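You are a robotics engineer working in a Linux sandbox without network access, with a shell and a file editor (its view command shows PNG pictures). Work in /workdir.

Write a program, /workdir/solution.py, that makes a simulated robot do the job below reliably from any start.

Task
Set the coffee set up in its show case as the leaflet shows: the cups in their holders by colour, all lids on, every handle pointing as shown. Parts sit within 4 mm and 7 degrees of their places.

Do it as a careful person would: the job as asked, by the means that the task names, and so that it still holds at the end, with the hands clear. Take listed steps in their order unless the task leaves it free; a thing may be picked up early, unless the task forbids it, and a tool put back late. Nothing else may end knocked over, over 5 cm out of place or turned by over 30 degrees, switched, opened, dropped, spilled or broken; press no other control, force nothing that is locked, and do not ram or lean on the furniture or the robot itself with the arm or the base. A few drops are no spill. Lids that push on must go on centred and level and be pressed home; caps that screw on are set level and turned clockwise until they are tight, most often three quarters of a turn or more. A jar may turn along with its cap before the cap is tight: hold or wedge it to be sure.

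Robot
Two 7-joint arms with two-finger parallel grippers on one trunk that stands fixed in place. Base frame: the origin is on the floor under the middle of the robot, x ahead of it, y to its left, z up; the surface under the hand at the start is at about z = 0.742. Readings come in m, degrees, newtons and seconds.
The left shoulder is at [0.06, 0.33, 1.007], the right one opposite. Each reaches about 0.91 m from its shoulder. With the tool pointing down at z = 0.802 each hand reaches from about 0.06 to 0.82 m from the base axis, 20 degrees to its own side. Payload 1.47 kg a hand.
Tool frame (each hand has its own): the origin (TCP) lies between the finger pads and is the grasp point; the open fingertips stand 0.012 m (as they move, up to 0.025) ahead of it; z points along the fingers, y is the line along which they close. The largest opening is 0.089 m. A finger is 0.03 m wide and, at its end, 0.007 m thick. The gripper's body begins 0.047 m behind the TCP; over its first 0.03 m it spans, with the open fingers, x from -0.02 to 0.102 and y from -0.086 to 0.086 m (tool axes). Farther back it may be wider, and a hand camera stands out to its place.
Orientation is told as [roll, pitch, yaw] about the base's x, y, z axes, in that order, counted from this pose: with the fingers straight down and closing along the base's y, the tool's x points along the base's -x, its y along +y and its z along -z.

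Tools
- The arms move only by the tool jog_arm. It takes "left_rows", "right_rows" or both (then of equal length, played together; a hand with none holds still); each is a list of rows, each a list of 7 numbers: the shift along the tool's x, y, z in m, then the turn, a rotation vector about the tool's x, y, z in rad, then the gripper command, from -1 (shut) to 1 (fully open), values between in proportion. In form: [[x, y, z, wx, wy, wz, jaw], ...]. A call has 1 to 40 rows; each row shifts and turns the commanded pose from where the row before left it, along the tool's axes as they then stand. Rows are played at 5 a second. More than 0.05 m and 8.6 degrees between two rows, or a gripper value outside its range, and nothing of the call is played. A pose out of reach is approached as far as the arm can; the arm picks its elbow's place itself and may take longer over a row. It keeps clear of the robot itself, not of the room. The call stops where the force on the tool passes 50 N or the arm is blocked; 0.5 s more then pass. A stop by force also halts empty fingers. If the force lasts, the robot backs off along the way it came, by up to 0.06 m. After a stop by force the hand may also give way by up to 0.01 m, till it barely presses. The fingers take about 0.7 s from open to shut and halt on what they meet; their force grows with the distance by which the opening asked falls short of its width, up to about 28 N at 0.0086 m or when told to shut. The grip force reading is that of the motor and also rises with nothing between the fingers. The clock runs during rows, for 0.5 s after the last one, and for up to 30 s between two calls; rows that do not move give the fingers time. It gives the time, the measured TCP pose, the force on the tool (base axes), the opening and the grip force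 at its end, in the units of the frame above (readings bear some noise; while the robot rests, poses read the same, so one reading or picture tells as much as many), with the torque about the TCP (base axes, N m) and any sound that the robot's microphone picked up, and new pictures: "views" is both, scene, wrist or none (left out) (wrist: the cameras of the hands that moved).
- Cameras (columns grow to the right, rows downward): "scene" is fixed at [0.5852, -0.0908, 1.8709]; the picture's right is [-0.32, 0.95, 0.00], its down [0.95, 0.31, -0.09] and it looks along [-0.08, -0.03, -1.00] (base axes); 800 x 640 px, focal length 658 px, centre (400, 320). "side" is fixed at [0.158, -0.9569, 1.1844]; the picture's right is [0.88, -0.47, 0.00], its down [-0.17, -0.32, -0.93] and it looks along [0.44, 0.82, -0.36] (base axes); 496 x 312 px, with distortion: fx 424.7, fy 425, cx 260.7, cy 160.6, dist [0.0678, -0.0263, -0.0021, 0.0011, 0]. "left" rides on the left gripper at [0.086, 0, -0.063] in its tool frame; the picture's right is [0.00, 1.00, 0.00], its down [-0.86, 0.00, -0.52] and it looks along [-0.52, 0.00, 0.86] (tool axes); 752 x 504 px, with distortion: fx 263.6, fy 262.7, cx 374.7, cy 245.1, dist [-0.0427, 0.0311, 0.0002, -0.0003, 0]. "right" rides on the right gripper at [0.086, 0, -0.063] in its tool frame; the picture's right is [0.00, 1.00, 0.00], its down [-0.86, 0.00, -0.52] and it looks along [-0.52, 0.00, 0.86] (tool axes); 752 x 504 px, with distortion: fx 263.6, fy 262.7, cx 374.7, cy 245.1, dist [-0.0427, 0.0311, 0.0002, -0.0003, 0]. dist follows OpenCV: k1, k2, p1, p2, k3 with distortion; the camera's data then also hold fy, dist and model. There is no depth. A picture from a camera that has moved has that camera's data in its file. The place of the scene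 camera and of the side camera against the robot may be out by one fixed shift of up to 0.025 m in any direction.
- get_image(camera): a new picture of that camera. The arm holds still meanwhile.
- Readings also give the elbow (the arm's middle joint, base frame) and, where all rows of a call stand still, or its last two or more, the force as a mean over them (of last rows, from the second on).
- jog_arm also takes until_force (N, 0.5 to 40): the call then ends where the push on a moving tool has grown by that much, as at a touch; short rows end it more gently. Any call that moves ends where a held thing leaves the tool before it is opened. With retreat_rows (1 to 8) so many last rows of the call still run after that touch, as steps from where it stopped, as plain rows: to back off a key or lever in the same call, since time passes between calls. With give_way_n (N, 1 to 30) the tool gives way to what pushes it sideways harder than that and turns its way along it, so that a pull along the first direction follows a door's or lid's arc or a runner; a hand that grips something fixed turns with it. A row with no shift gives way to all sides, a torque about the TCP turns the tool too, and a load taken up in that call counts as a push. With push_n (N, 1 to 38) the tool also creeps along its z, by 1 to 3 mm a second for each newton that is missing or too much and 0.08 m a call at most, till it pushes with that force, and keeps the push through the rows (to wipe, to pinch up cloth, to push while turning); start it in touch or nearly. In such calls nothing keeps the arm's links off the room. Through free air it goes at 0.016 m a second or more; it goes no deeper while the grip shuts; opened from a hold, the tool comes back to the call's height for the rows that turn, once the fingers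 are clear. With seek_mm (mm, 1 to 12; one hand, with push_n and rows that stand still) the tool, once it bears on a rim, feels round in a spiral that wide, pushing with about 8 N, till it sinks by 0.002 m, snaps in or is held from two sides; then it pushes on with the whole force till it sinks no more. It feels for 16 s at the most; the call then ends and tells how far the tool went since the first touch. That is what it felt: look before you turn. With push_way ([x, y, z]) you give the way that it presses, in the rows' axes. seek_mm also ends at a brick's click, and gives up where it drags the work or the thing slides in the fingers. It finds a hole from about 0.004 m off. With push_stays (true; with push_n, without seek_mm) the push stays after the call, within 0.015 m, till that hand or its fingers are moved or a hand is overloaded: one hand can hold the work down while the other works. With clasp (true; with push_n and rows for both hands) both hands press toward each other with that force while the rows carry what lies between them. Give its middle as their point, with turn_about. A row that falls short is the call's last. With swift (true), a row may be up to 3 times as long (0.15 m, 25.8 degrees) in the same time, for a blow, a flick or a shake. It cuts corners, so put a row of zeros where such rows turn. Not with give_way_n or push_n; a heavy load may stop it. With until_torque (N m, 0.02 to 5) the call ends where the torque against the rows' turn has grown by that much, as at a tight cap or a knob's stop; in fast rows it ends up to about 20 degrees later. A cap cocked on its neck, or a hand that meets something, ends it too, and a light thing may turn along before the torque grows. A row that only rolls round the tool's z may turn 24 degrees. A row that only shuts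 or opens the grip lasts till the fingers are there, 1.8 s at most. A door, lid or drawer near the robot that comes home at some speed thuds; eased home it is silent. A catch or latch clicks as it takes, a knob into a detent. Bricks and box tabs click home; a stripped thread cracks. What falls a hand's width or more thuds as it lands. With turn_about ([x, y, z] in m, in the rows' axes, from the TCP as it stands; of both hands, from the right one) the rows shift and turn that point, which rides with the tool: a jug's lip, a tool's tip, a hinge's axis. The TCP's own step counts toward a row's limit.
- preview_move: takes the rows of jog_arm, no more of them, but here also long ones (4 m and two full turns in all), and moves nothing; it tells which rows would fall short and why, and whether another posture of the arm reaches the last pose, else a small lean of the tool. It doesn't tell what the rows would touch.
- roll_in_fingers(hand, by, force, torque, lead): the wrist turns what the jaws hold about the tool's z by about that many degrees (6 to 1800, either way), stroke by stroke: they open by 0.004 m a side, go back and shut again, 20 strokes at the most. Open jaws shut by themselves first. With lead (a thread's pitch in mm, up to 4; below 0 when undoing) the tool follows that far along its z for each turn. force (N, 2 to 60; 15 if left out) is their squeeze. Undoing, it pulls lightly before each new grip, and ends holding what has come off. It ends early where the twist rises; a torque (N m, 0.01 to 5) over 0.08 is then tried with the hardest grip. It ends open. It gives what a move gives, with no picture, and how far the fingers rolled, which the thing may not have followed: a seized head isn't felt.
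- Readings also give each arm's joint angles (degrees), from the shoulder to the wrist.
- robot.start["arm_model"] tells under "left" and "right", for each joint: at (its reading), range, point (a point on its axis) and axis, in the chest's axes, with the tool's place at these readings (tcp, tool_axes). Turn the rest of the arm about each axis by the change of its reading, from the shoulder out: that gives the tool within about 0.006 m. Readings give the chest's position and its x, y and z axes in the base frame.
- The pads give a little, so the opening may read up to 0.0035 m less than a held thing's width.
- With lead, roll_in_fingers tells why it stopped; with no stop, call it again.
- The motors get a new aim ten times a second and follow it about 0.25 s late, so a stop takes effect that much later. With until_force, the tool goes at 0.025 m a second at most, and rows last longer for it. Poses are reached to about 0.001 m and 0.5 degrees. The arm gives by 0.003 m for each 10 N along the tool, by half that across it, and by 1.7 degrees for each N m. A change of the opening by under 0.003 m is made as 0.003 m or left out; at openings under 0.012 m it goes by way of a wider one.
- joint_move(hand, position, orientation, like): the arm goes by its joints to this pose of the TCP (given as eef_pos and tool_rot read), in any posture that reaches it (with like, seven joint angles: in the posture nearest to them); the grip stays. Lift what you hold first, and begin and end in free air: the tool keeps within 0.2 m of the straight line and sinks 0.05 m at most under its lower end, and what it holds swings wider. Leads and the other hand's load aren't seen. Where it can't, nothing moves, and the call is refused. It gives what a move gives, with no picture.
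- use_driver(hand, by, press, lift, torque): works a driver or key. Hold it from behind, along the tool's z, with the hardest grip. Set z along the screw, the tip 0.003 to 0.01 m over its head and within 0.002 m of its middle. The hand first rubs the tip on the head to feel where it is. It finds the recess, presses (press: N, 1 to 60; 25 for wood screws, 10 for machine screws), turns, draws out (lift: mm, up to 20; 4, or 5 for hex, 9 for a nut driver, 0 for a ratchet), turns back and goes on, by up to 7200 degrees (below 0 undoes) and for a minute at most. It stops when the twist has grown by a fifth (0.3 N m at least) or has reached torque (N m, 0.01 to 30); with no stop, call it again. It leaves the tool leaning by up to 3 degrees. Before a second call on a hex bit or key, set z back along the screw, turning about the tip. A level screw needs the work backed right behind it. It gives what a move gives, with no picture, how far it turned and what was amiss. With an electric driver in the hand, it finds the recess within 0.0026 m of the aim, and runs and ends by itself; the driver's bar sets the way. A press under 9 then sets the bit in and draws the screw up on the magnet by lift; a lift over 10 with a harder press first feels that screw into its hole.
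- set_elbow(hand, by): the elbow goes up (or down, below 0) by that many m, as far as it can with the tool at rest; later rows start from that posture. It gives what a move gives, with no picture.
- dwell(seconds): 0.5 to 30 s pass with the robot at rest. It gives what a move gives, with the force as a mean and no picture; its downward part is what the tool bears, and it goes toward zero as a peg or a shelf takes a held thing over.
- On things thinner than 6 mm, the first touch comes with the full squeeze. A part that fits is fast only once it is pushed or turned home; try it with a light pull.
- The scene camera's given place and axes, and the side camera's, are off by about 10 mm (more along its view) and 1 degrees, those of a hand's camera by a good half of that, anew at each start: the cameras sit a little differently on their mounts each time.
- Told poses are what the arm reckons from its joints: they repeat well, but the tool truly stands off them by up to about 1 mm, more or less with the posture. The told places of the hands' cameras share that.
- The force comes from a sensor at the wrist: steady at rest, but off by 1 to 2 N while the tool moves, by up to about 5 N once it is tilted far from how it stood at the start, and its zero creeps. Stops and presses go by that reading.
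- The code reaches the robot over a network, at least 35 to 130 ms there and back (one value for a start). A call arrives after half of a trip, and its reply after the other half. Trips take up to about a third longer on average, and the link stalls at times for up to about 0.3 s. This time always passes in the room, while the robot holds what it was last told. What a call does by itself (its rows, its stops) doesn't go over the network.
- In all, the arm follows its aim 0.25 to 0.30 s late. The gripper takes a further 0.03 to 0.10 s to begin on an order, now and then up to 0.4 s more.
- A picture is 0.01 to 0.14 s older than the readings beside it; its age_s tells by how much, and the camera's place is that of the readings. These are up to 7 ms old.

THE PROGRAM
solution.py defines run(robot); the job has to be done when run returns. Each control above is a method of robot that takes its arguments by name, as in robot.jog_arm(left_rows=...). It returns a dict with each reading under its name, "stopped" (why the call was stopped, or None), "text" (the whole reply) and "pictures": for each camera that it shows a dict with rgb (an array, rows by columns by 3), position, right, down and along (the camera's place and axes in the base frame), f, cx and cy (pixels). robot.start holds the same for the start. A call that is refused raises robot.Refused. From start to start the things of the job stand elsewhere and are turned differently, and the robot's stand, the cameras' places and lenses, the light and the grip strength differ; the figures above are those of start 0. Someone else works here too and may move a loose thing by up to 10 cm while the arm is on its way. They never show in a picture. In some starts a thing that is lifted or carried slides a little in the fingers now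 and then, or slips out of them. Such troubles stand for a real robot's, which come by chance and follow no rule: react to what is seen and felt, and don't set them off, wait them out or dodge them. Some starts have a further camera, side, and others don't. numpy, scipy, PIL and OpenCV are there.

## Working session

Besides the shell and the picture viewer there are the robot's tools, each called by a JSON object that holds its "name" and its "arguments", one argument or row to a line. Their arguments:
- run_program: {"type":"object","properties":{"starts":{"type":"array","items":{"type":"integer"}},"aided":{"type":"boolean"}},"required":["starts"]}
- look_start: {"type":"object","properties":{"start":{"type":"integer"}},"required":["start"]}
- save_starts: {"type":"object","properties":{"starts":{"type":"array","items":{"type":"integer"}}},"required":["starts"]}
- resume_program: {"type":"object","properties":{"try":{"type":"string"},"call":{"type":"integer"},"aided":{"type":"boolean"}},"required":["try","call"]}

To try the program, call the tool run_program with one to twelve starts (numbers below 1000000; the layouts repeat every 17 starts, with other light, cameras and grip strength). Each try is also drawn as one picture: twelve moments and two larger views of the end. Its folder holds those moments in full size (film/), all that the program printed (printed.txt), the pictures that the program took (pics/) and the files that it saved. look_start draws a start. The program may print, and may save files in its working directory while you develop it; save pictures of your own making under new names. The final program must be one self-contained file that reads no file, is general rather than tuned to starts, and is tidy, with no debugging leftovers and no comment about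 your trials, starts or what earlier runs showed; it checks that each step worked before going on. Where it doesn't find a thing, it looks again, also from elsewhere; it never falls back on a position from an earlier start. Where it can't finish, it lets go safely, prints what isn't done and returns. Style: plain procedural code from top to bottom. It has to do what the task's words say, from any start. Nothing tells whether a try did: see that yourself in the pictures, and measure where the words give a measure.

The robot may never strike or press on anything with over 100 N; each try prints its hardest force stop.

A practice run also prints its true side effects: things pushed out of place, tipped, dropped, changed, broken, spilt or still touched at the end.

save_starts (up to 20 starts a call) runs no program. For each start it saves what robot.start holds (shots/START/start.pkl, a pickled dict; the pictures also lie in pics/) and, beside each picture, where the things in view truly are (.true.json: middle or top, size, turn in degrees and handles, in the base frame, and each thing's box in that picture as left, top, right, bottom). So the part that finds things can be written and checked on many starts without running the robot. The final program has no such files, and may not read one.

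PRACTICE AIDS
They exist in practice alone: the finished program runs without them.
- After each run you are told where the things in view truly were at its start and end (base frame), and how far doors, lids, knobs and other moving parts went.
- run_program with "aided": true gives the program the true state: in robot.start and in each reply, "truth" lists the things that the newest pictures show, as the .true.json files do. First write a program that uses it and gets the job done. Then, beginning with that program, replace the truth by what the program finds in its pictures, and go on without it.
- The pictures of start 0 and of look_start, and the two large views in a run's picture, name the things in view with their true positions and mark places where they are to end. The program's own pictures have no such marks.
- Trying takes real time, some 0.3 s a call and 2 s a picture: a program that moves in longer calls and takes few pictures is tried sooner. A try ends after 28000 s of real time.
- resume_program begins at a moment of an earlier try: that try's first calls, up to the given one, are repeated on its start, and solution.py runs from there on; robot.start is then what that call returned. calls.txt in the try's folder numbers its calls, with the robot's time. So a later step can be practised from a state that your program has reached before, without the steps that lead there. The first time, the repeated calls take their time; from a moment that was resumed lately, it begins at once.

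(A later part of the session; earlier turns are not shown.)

View /workdir/v/m0.jpg

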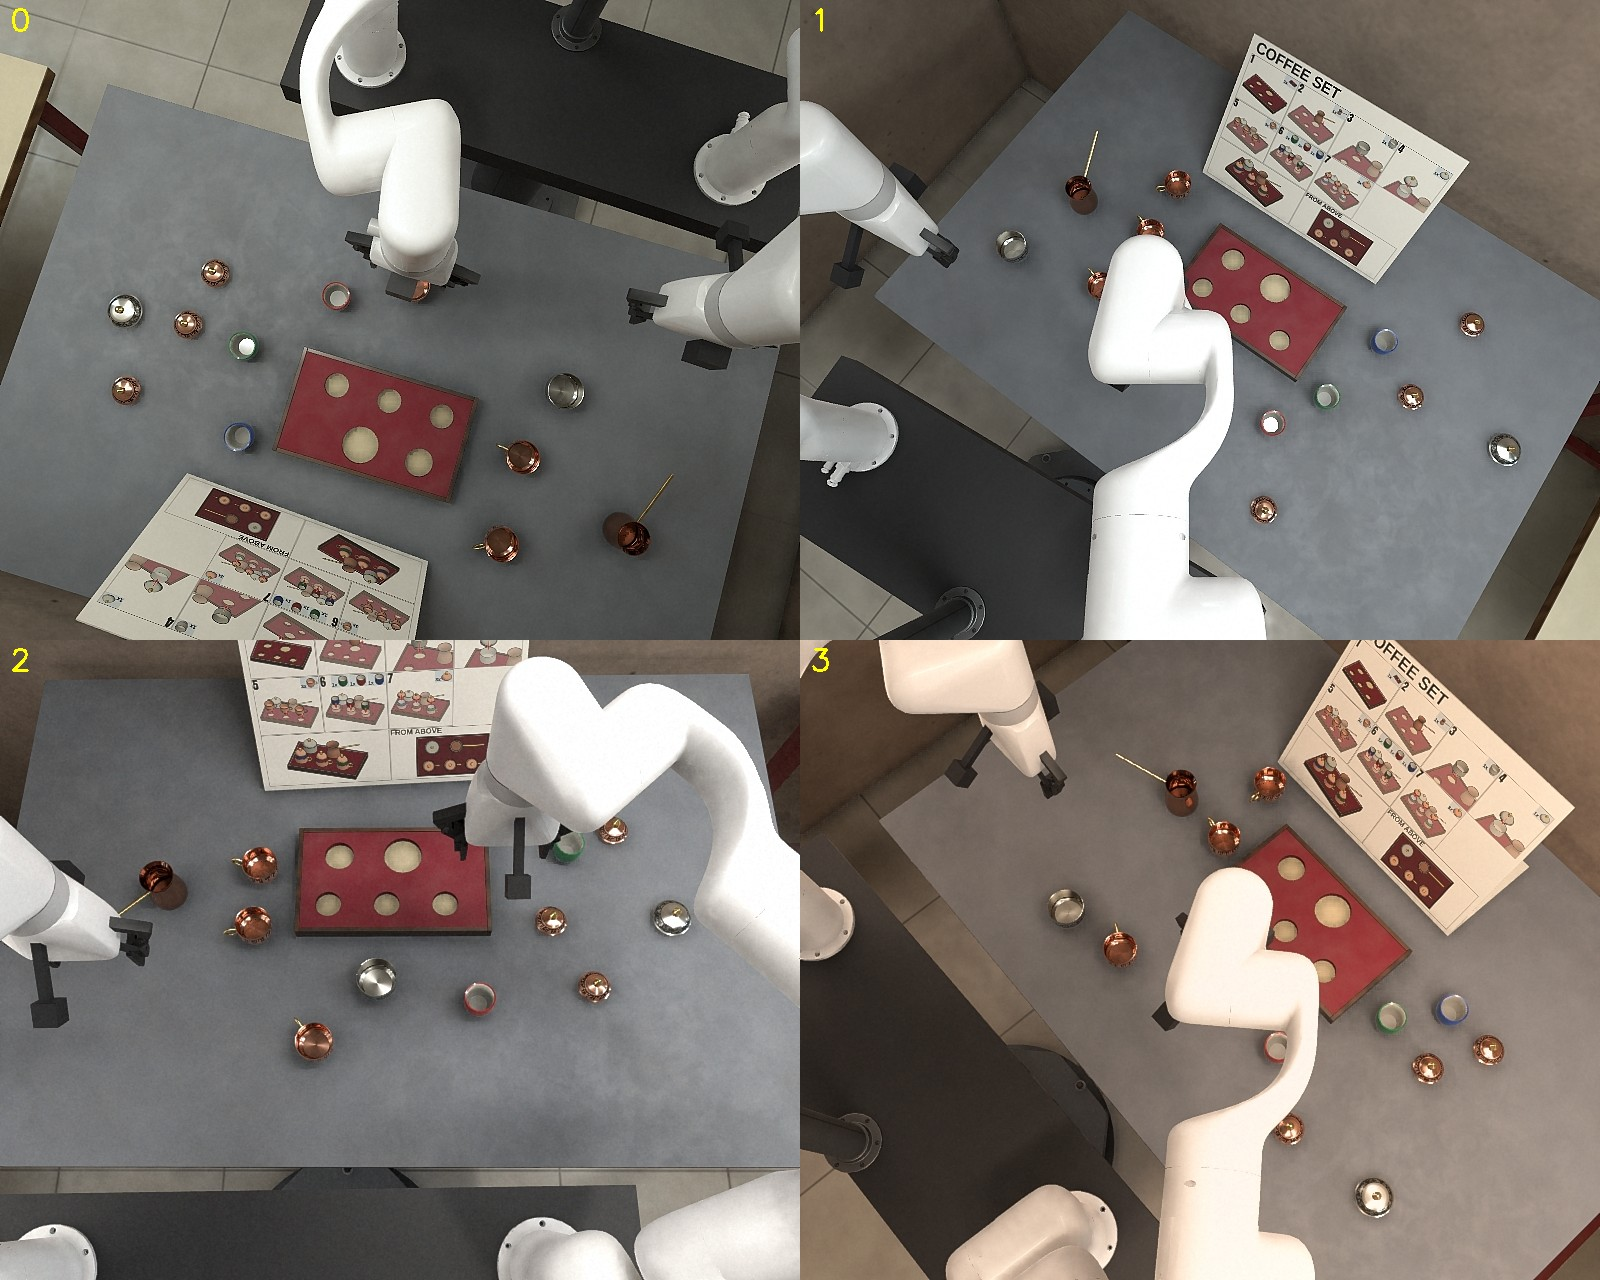

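View /workdir/v/m1.jpg

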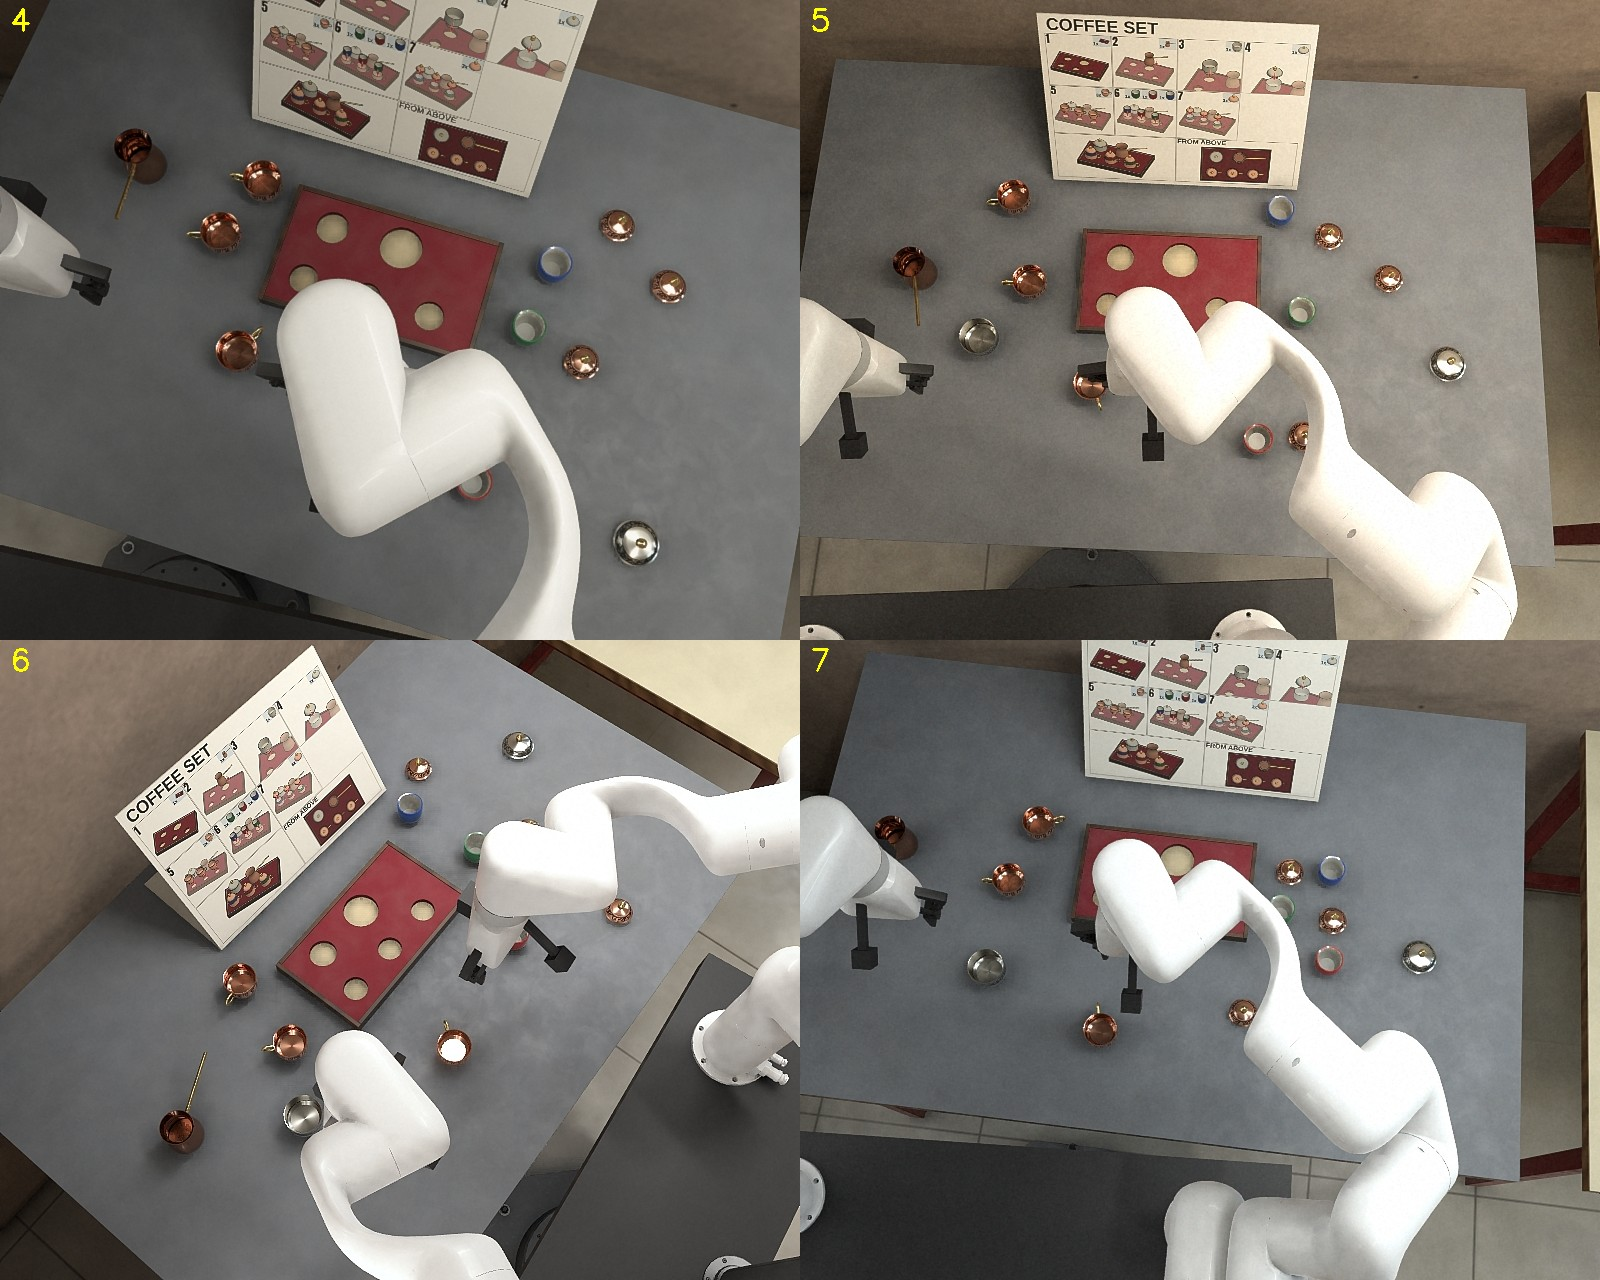

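View /workdir/v/m2.jpg

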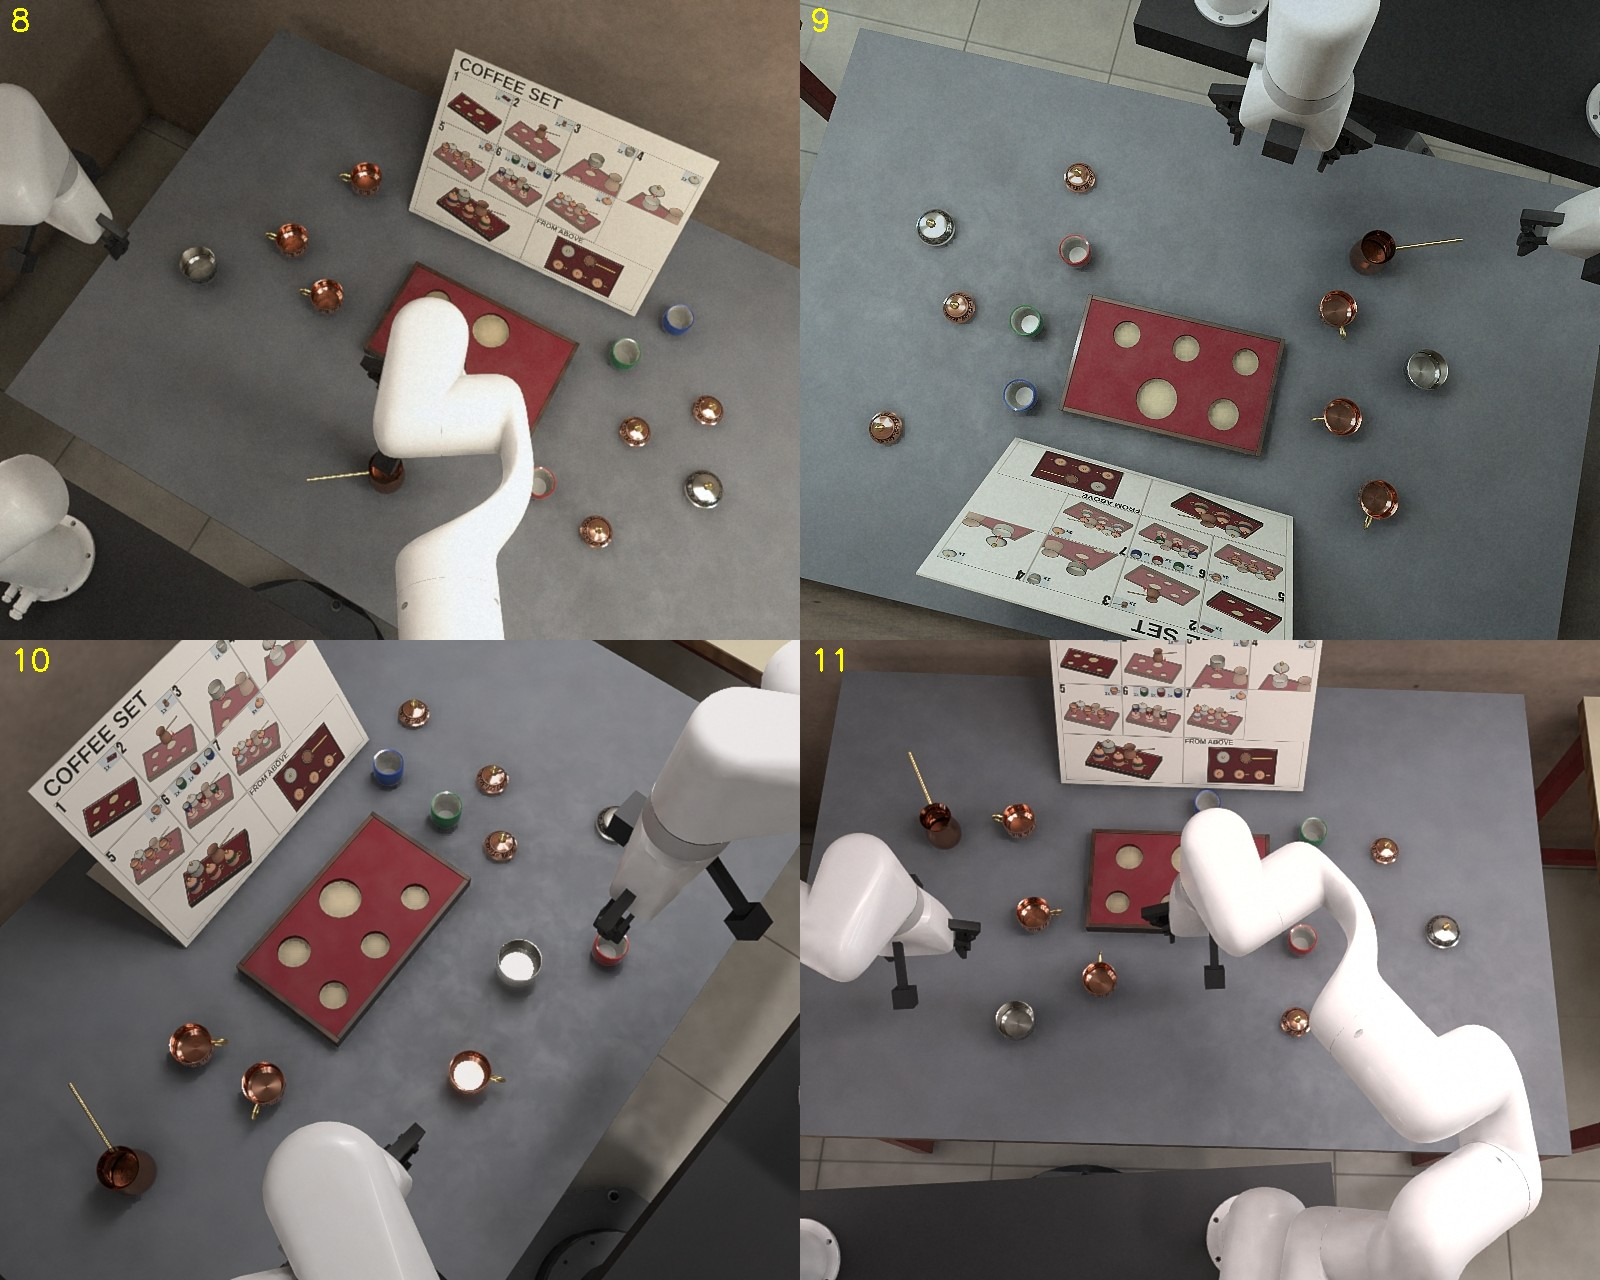

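View /workdir/v/m3.jpg

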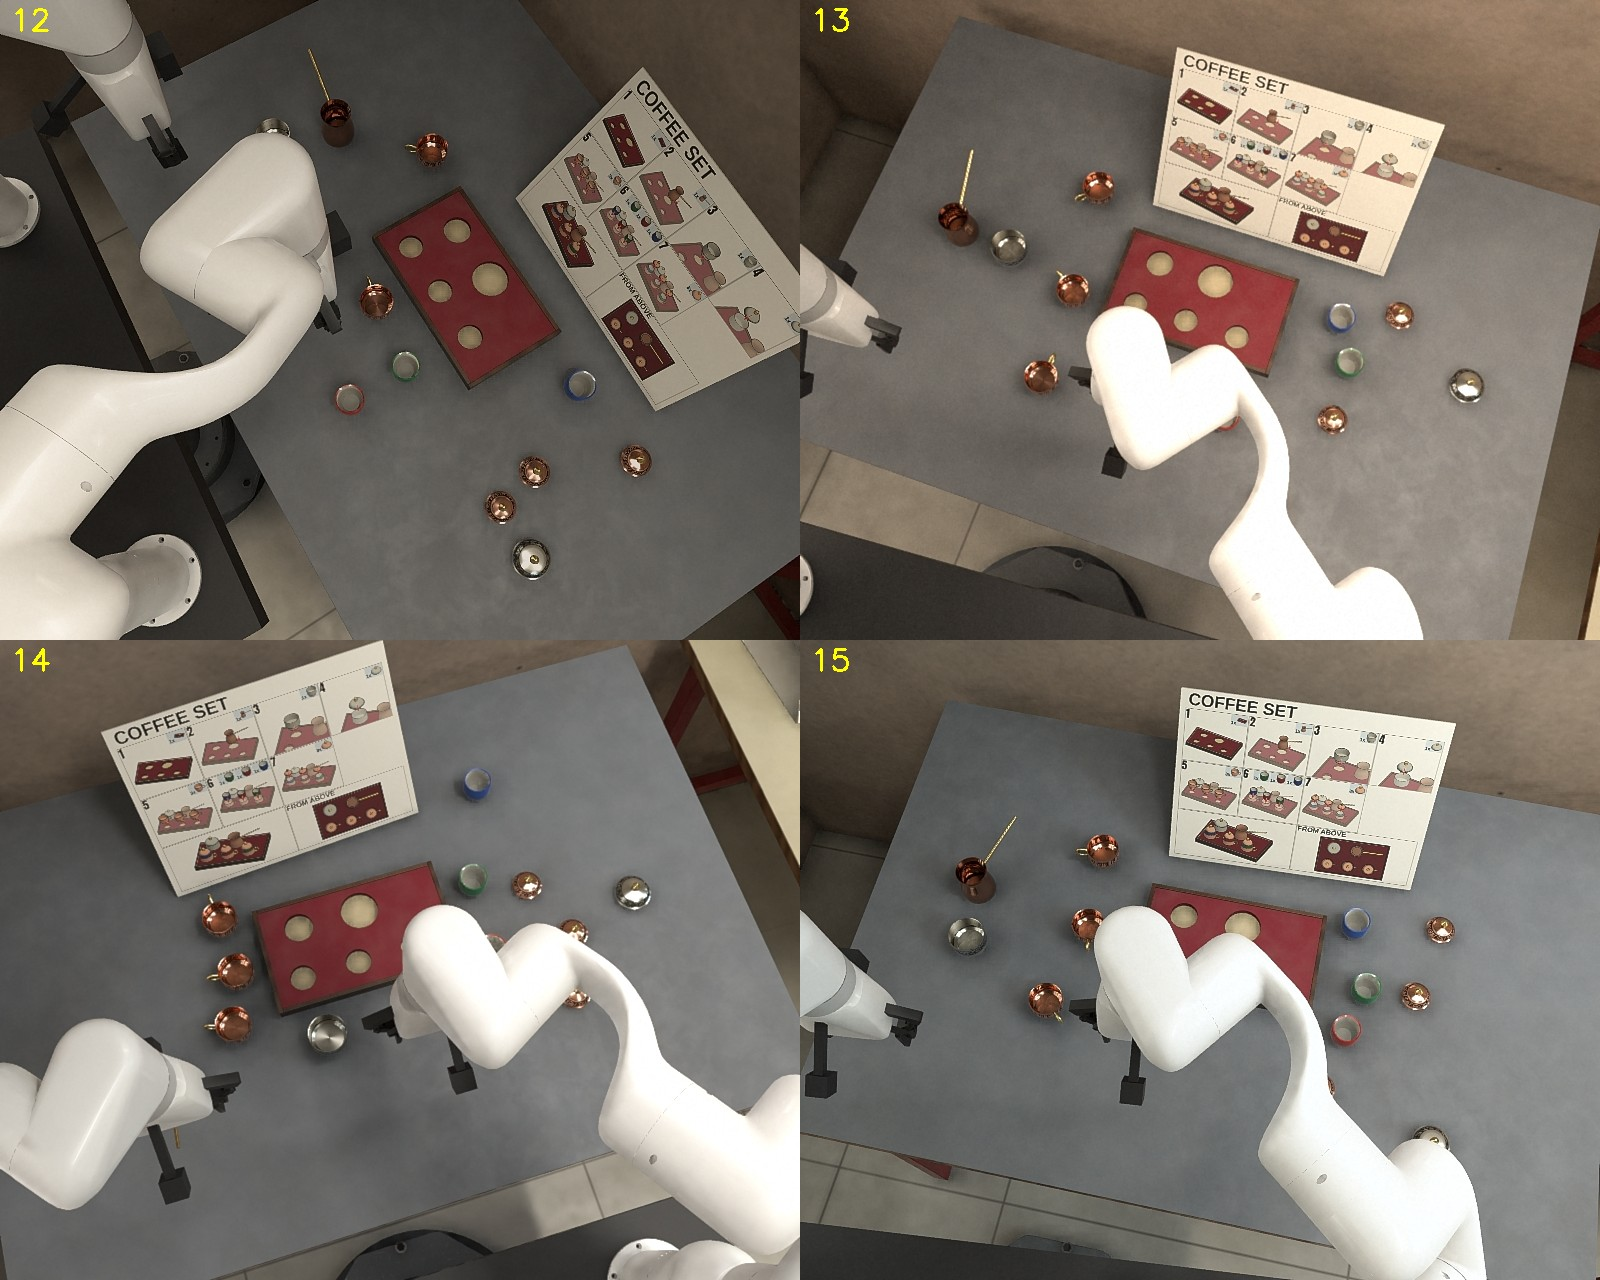

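```bash
cd /workdir; cat > tr.py <<'E'
import json,pickle,numpy as np
def truth(s):
    d=pickle.load(open(f'shots/{s}/start.pkl','rb'))
    T={}
    for c in d['pictures']:
        for t in json.load(open(f'shots/{s}/pics/000_{c}.true.json'))['things']:
            T[(t['name'],tuple(t['centre']))]=t
    return d,[T[k] for k in sorted(T)]
E
python3 -c "
from tr import *
ab={'blue china cup':'B','copper cup holder':'H','copper cup lid':'l','green china cup':'G','long-handled coffee pot':'P','red china cup':'R','tinned bowl lid':'L','tinned sweet bowl':'W','velvet-lined show case':'C','coffee set leaflet':'F'}
for s in range(20):
    d,T=truth(s)
    print(s,' '.join('%s(%.2f,%.2f%s)'%(ab[t['name']],t['centre'][0],t['centre'][1],',%d'%t['yaw'] if ab[t['name']] in 'HPCF' else '') for t in T))
for s in range(20):
    d,T=truth(s)
    print(s,d['left_eef_pos'],d['right_eef_pos'],d['right_tool_rot'],d['chest position'],d['chest axes'][0],T[0]['foot_top_z'][0],d['pictures']['left']['dist'],d['pictures']['left']['cx'],d['pictures']['right']['cx'],'dist' in d['pictures']['scene'])
"
```

```text
0 B(0.76,-0.32) H(0.43,-0.12,124) H(0.64,0.12,-97) H(0.79,0.13,-63) l(0.52,-0.45) l(0.61,-0.47) l(0.75,-0.52) G(0.62,-0.36) P(0.66,0.33,170) R(0.49,-0.24) L(0.62,-0.57) W(0.52,0.16) C(0.67,-0.11,-88)
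1 B(0.69,-0.43) H(0.52,0.10,65) H(0.67,0.07,64) H(0.77,0.07,133) l(0.31,-0.38) l(0.62,-0.53) l(0.81,-0.57) G(0.54,-0.39) P(0.71,0.23,11) R(0.45,-0.32) L(0.62,-0.72) W(0.50,0.28) C(0.65,-0.18,-96)
2 B(0.76,-0.40) F(0.90,-0.13,-88) H(0.37,-0.01,40) H(0.54,0.09,107) H(0.65,0.08,79) l(0.45,-0.43) l(0.55,-0.38) l(0.71,-0.49) G(0.67,-0.41) P(0.58,0.24,144) R(0.42,-0.26) L(0.55,-0.56) W(0.46,-0.11) C(0.62,-0.14,-91)
3 B(0.71,-0.47) H(0.40,-0.04,58) H(0.65,-0.01,83) H(0.77,0.01,-179) l(0.40,-0.43) l(0.63,-0.51) l(0.72,-0.55) G(0.63,-0.42) P(0.64,0.13,116) R(0.47,-0.33) L(0.42,-0.59) W(0.38,0.06) C(0.66,-0.21,-92)
4 B(0.68,-0.51) H(0.48,-0.13,-33) H(0.63,-0.05,107) H(0.71,-0.08,93) l(0.56,-0.57) l(0.69,-0.68) l(0.76,-0.60) G(0.58,-0.49) P(0.67,0.08,-171) R(0.37,-0.46) L(0.34,-0.68) W(0.46,-0.28) C(0.62,-0.28,-95)
5 B(0.76,-0.41) H(0.46,-0.10,-159) H(0.65,0.02,91) H(0.79,0.04,102) l(0.38,-0.43) l(0.64,-0.59) l(0.72,-0.49) G(0.58,-0.44) P(0.63,0.18,-166) R(0.38,-0.36) L(0.49,-0.67) W(0.55,0.08) C(0.64,-0.22,-94)
6 B(0.73,-0.40) H(0.44,-0.08,-38) H(0.65,0.07,49) H(0.78,0.04,99) l(0.33,-0.44) l(0.54,-0.49) l(0.77,-0.49) G(0.59,-0.40) P(0.71,0.23,-76) R(0.45,-0.29) L(0.65,-0.64) W(0.56,0.15) C(0.65,-0.17,-94)
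7 B(0.66,-0.51) H(0.36,-0.14,11) H(0.60,0.05,97) H(0.71,-0.01,-76) l(0.40,-0.37) l(0.57,-0.52) l(0.66,-0.44) G(0.58,-0.42) P(0.62,0.23,-164) R(0.49,-0.51) L(0.52,-0.66) W(0.44,0.05) C(0.62,-0.23,-93)
8 B(0.85,-0.34) H(0.61,0.19,106) H(0.67,0.29,106) H(0.83,0.24,113) l(0.48,-0.36) l(0.65,-0.35) l(0.74,-0.44) G(0.76,-0.29) P(0.38,-0.01,130) R(0.50,-0.26) L(0.62,-0.48) W(0.56,0.39) C(0.65,-0.07,-91)
9 B(0.78,-0.42) H(0.53,-0.02,29) H(0.67,0.02,-67) H(0.77,0.11,-8) l(0.44,-0.46) l(0.69,-0.56) l(0.89,-0.60) G(0.68,-0.45) P(0.40,0.04,111) R(0.55,-0.42) L(0.58,-0.64) W(0.56,0.12) C(0.68,-0.22,-85)
10 B(0.83,-0.28) H(0.44,-0.02,-152) H(0.62,0.18,118) H(0.73,0.19,-132) l(0.63,-0.30) l(0.71,-0.38) l(0.88,-0.39) G(0.72,-0.29) P(0.72,0.35,-15) R(0.42,-0.28) L(0.53,-0.45) W(0.49,-0.17) C(0.70,-0.07,-85)
11 B(0.76,-0.31) H(0.47,-0.12,-2) H(0.58,-0.03,-87) H(0.75,0.02,79) l(0.38,-0.43) l(0.55,-0.55) l(0.68,-0.61) G(0.70,-0.48) P(0.78,0.15,20) R(0.51,-0.45) L(0.53,-0.69) W(0.40,0.01) C(0.63,-0.25,-94)
12 B(0.75,-0.39) H(0.51,0.01,-149) H(0.54,-0.10,80) H(0.74,0.08,144) l(0.55,-0.48) l(0.62,-0.47) l(0.77,-0.53) G(0.53,-0.23) P(0.63,0.24,84) R(0.43,-0.23) L(0.56,-0.57) W(0.52,0.23) C(0.68,-0.15,-87)
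13 B(0.71,-0.42) H(0.49,0.02,-12) H(0.64,0.03,54) H(0.82,0.04,135) l(0.39,-0.37) l(0.54,-0.45) l(0.74,-0.52) G(0.63,-0.45) P(0.74,0.25,0) R(0.50,-0.28) L(0.65,-0.65) W(0.68,0.15) C(0.68,-0.19,-94)
14 B(0.88,-0.34) H(0.59,0.15,78) H(0.67,0.13,88) H(0.77,0.13,11) l(0.49,-0.38) l(0.59,-0.41) l(0.69,-0.36) G(0.71,-0.28) P(0.49,0.25,-179) R(0.59,-0.27) L(0.63,-0.52) W(0.53,0.01) C(0.68,-0.07,-90)
15 B(0.73,-0.52) H(0.53,-0.04,-137) H(0.66,-0.08,-173) H(0.81,-0.07,99) l(0.45,-0.48) l(0.62,-0.62) l(0.74,-0.67) G(0.61,-0.54) P(0.77,0.10,-32) R(0.54,-0.51) L(0.38,-0.65) W(0.63,0.11) C(0.67,-0.31,-95)
16 B(0.72,-0.45) H(0.47,-0.05,149) H(0.64,0.09,85) H(0.73,0.02,-180) l(0.57,-0.42) l(0.64,-0.52) l(0.82,-0.46) G(0.66,-0.40) P(0.69,0.24,-14) R(0.38,-0.28) L(0.48,-0.57) W(0.52,0.21) C(0.66,-0.20,-94)
17 B(0.76,-0.32) H(0.43,-0.12,124) H(0.64,0.12,-97) H(0.79,0.13,-63) l(0.52,-0.45) l(0.61,-0.47) l(0.75,-0.52) G(0.62,-0.36) P(0.66,0.33,170) R(0.49,-0.24) L(0.62,-0.57) W(0.52,0.16) C(0.67,-0.11,-88)
18 B(0.69,-0.43) H(0.52,0.10,65) H(0.67,0.07,64) H(0.77,0.07,133) l(0.31,-0.38) l(0.62,-0.53) l(0.81,-0.57) G(0.54,-0.39) P(0.71,0.23,11) R(0.45,-0.32) L(0.62,-0.72) W(0.50,0.28) C(0.65,-0.18,-96)
19 B(0.76,-0.40) H(0.37,-0.01,40) H(0.54,0.09,107) H(0.65,0.08,79) l(0.45,-0.43) l(0.55,-0.38) l(0.71,-0.49) G(0.67,-0.41) P(0.58,0.24,144) R(0.42,-0.26) L(0.55,-0.56) W(0.46,-0.11) C(0.62,-0.14,-91)
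0 [0.4206, 0.1927, 1.0679] [0.4431, -0.1335, 0.9883] [0.0, 0.0, 0.0] [-0.0, -0.0001, 1.0071] [1.0, -0.0002, 0.0] 0.742 [-0.0427  0.0311  0.0002 -0.0003  0.    ] 374.7 374.7 False
1 [0.3898, 0.2496, 1.0992] [0.4515, -0.1031, 1.0492] [0.0, 0.0, 0.0] [-0.0, -0.0002, 1.007] [1.0, -0.0003, 0.0] 0.748 [-0.0427  0.0311  0.0002 -0.0003  0.    ] 374.7 374.7 False
2 [0.4195, 0.1958, 1.0163] [0.5517, -0.2724, 1.0006] [-0.1, 0.0, 0.0] [0.0002, -0.0, 1.0072] [1.0, 0.0, 0.0] 0.738 [-0.0427  0.0311  0.0002 -0.0003  0.    ] 374.7 374.7 False
3 [0.438, 0.1487, 1.0429] [0.4226, -0.2583, 1.0476] [0.0, 0.0, 0.0] [0.0002, -0.0002, 1.007] [1.0, 0.0003, 0.0] 0.731 [-0.0427  0.0311  0.0002 -0.0003  0.    ] 374.7 374.7 False
4 [0.4626, 0.0155, 1.0283] [0.4055, -0.3104, 1.0354] [0.0, 0.0, 0.0] [-0.0001, 0.0001, 1.0071] [1.0, 0.0003, 0.0] 0.734 [-0.0427  0.0311  0.0002 -0.0003  0.    ] 374.7 374.7 False
5 [0.4364, 0.1538, 1.0199] [0.4151, -0.2046, 1.0923] [0.0, 0.0, -0.1] [-0.0, 0.0001, 1.007] [1.0, -0.0004, 0.0] 0.746 [-0.0427  0.0311  0.0002 -0.0003  0.    ] 374.7 374.7 False
6 [0.44, 0.1446, 1.0134] [0.4343, -0.1591, 0.9955] [0.0, 0.0, 0.0] [-0.0001, 0.0001, 1.0071] [1.0, -0.0002, 0.0] 0.749 [-0.0427  0.0311  0.0002 -0.0003  0.    ] 374.7 374.7 False
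7 [0.4465, 0.1227, 1.0322] [0.4074, -0.2191, 1.0567] [0.0, 0.0, 0.0] [-0.0, 0.0001, 1.0069] [1.0, -0.0001, 0.0] 0.75 [-0.0427  0.0311  0.0002 -0.0003  0.    ] 374.7 374.7 False
8 [0.4522, 0.4244, 1.0436] [0.4549, -0.0838, 1.0342] [0.1, -0.1, 0.0] [0.0001, 0.0, 1.007] [1.0, 0.0001, 0.0] 0.739 [-0.0427  0.0311  0.0002 -0.0003  0.    ] 374.7 374.7 False
9 [0.4263, 0.1804, 1.0093] [0.4285, -0.1733, 1.075] [0.1, 0.0, 0.0] [0.0001, 0.0001, 1.007] [1.0, 0.0002, 0.0] 0.736 [-0.0427  0.0311  0.0002 -0.0003  0.    ] 374.7 374.7 False
10 [0.4155, 0.2028, 1.061] [0.414, -0.2071, 1.0683] [0.0, 0.0, -0.1] [-0.0002, -0.0002, 1.0072] [1.0, -0.0002, 0.0] 0.75 [-0.0427  0.0311  0.0002 -0.0003  0.    ] 374.7 374.7 False
11 [0.4531, 0.0945, 0.9819] [0.4535, -0.2822, 1.0075] [0.0, 0.0, 0.0] [-0.0001, -0.0, 1.0071] [1.0, -0.0001, 0.0] 0.737 [-0.0427  0.0311  0.0002 -0.0003  0.    ] 374.7 374.7 False
12 [0.3718, 0.1229, 1.0714] [0.4433, -0.1329, 1.041] [0.0, 0.0, 0.0] [0.0, 0.0, 1.007] [1.0, 0.0, 0.0] 0.733 [-0.0427  0.0311  0.0002 -0.0003  0.    ] 374.7 374.7 False
13 [0.4178, 0.199, 1.0841] [0.4256, -0.1805, 1.0762] [0.0, 0.0, 0.0] [-0.0001, -0.0001, 1.0071] [1.0, 0.0001, 0.0] 0.733 [-0.0427  0.0311  0.0002 -0.0003  0.    ] 374.7 374.7 False
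14 [0.4208, 0.1929, 1.0729] [0.4464, -0.1206, 1.0429] [0.0, 0.1, 0.0] [0.0, -0.0001, 1.0071] [1.0, -0.0001, 0.0] 0.737 [-0.0427  0.0311  0.0002 -0.0003  0.    ] 374.7 374.7 False
15 [0.3757, 0.1114, 1.0745] [0.4023, -0.2294, 1.0907] [0.1, 0.0, -0.1] [-0.0, -0.0001, 1.0071] [1.0, -0.0005, 0.0] 0.745 [-0.0427  0.0311  0.0002 -0.0003  0.    ] 374.7 374.7 False
16 [0.4331, 0.1634, 1.0687] [0.3748, -0.113, 1.0848] [0.0, 0.0, 0.0] [-0.0002, -0.0001, 1.007] [1.0, -0.0004, 0.0] 0.744 [-0.0427  0.0311  0.0002 -0.0003  0.    ] 374.7 374.7 False
17 [0.4237, 0.1862, 1.0132] [0.4238, -0.1847, 1.025] [-0.1, 0.1, 0.0] [-0.0, -0.0001, 1.007] [1.0, -0.0002, 0.0] 0.73 [-0.0427  0.0311  0.0002 -0.0003  0.    ] 374.7 374.7 False
18 [0.4789, 0.2362, 0.9726] [0.4504, -0.1046, 1.0059] [0.0, 0.0, 0.0] [0.0, -0.0, 1.0069] [1.0, -0.0003, 0.0] 0.73 [-0.0427  0.0311  0.0002 -0.0003  0.    ] 374.7 374.7 False
19 [0.4346, 0.1592, 1.0145] [0.4, -0.2325, 1.0677] [0.0, 0.0, 0.0] [0.0001, 0.0, 1.0071] [1.0, 0.0, 0.0] 0.732 [-0.0427  0.0311  0.0002 -0.0003  0.    ] 374.7 374.7 False
```

```bash
cd /workdir; python3 -c "
import cv2,numpy as np
ref=cv2.imread('shots/5/pics/000_scene.png')
src=np.float32([[237,13],[518,25],[497,189],[253,179]])
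W,H=840,600
Hm=cv2.getPerspectiveTransform(src,np.float32([[0,0],[W,0],[W,H],[0,H]]))
R=cv2.warpPerspective(ref,Hm,(W,H),flags=cv2.INTER_CUBIC)
sift=cv2.SIFT_create()
k0,d0=sift.detectAndCompute(R,None)
out=[]
for s in range(20):
    im=cv2.resize(cv2.imread(f'shots/{s}/pics/000_scene.png'),None,fx=2,fy=2,interpolation=cv2.INTER_CUBIC)
    k,d=sift.detectAndCompute(im,None)
    m=[a for a,b in cv2.BFMatcher().knnMatch(d0,d,2) if a.distance<.8*b.distance]
    Hh,_=cv2.findHomography(np.float32([k[a.trainIdx].pt for a in m]),np.float32([k0[a.queryIdx].pt for a in m]),cv2.RANSAC,4)
    w=cv2.warpPerspective(im,Hh,(W,H),flags=cv2.INTER_CUBIC)
    o=np.hstack([w[230:420,215:425],w[410:600,490:760]])
    cv2.putText(o,str(s),(220,185),0,.7,(255,0,0),2)
    out.append(o)
cv2.imwrite('v/leaf.png',np.vstack([np.hstack(out[i*4:i*4+4]) for i in range(5)]))
"
```

```text
(no output)
```

View /workdir/v/leaf.png

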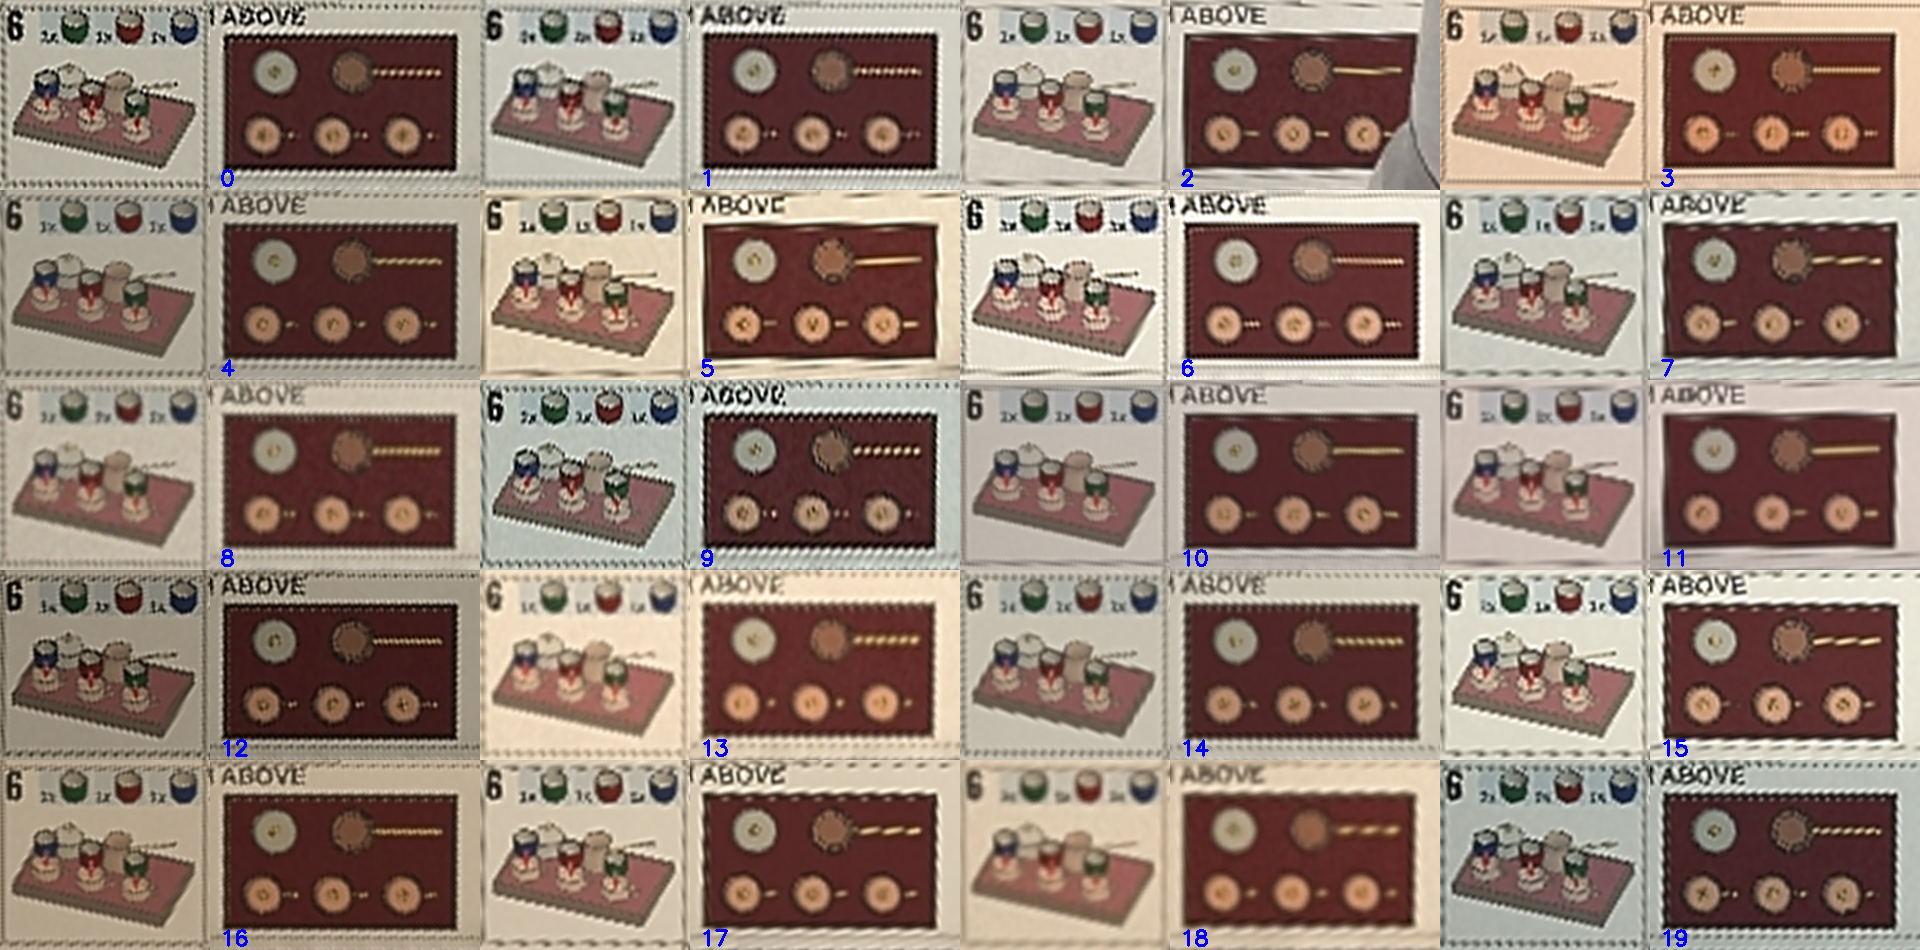

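```bash
cd /workdir; python3 -c "import torch" ; python3 -c "import mujoco"; python3 -c "import matplotlib; print('mpl')"; python3 -c "import sklearn"; python3 --version; cat > solution.py <<'E'
import numpy as np, pickle, time
from scipy.spatial.transform import Rotation as Rot
R0=np.diag([-1.,1,-1])
S={}
def pose(h):
    r=S['r']
    return np.array(r[h+'_eef_pos']), Rot.from_euler('xyz',r[h+'_tool_rot'],degrees=True).as_matrix()@R0
def ori(yaw,tilt=0,az=0):
    a=np.radians(az)
    return Rot.from_rotvec(np.radians(tilt)*np.array([np.sin(a),-np.cos(a),0])).as_matrix()@Rot.from_euler('z',yaw,degrees=True).as_matrix()@R0
def go(robot,h,p,R,jaw=1,**kw):
    p0,Rr=pose(h); p=np.array(p,float)
    w=Rot.from_matrix(Rr.T@R).as_rotvec()
    n=int(max(1,np.ceil(np.linalg.norm(p-p0)/.045),np.ceil(np.degrees(np.linalg.norm(w))/8)))
    rows=[]
    for i in range(n):
        Ri=Rr@Rot.from_rotvec(w*i/n).as_matrix()
        rows.append([*map(float,Ri.T@(p-p0)/n),*map(float,w/n),jaw])
    t=time.time()
    S['r']=r=robot.jog_arm(**{h+'_rows':rows},**kw)
    p1,R1=pose(h)
    print(h,n,'t',r['t'],'err',np.round((p1-p)*1e3,1),np.round(np.degrees(Rot.from_matrix(R1@R.T).as_rotvec()),2),r['stopped'],r[h+'_joint angles'],r[h+'_force'],round(time.time()-t,2))
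    return r
def run(robot):
    S['r']=robot.start
    print(robot.start['truth'][:2])
    h='right'
    r=go(robot,h,[.6,-.13,.98],ori(0,15),views='wrist')
    print(r['text']); print(r.keys())
    go(robot,h,[.78,-.13,.93],ori(0,35),views='wrist')
    go(robot,h,[.8,-.06,.88],ori(0,35),views='wrist')
    go(robot,h,[.8,-.18,.86],ori(0,30),views='wrist')
    go(robot,h,[.67,-.113,.86],ori(0),views='wrist')
    go(robot,h,[.426,-.118,.86],ori(0),views='wrist')
    go(robot,h,[.426,-.118,.81],ori(0),views='wrist')
    go(robot,h,[.489,-.242,.82],ori(0),views='wrist')
    go(robot,h,[.515,-.452,.82],ori(-30),views='wrist')
    go(robot,h,[.515,-.452,.785],ori(-30),views='wrist')
    go(robot,h,[.515,-.452,.80],ori(-30,25,-30),views='both')
    go(robot,h,[.515,-.452,.85],ori(-30))
    go(robot,h,[.624,-.573,.85],ori(-40))
    go(robot,h,[.624,-.573,.79],ori(-40),views='wrist')
    go(robot,h,[.624,-.573,.95],ori(-40),views='wrist')
    r=robot.preview_move(right_rows=[[-.3,0,0,0,0,0,1]])
    print(r)
    r=robot.joint_move(hand=h,position=[.3,-.7,1.0],orientation=[0,0,180])
    print(r['text']); S['r']=r
    for j in [.5,0,-.5,-.8,-1]:
        r=robot.jog_arm(right_rows=[[0,0,0,0,0,0,j]],views='wrist'); print(j,r['t'],r['right_opening'],r['right_grasp_force'])
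    h='left'
    go(robot,h,[.519,.16,.83],ori(-30),views='wrist')
    go(robot,h,[.5,.17,.815],ori(-30,25,-30),views='wrist')
    go(robot,h,[.55,.2,.9],ori(-30))
    go(robot,h,[.625,.125,.83],ori(-30,20,-30),views='wrist')
    go(robot,h,[.625,.125,.95],ori(-30))
    go(robot,h,[.704,.321,.93],ori(-90),views='wrist')
    go(robot,h,[.704,.321,.88],ori(-90),views='wrist')
    go(robot,h,[.704,.40,.88],ori(-90))
    go(robot,h,[.704,.39,.83],ori(-90,35,-90),views='both')
    r=robot.get_image(camera='side'); print(r.keys(), r['text'])
E
```

```text
Python 3.13.15Traceback (most recent call last):
  File "<string>", line 1, in <module>
    import torch
ModuleNotFoundError: No module named 'torch'
Traceback (most recent call last):
  File "<string>", line 1, in <module>
    import matplotlib; print('mpl')
    ^^^^^^^^^^^^^^^^^
ModuleNotFoundError: No module named 'matplotlib'
Traceback (most recent call last):
  File "<string>", line 1, in <module>
    import sklearn
ModuleNotFoundError: No module named 'sklearn'
```

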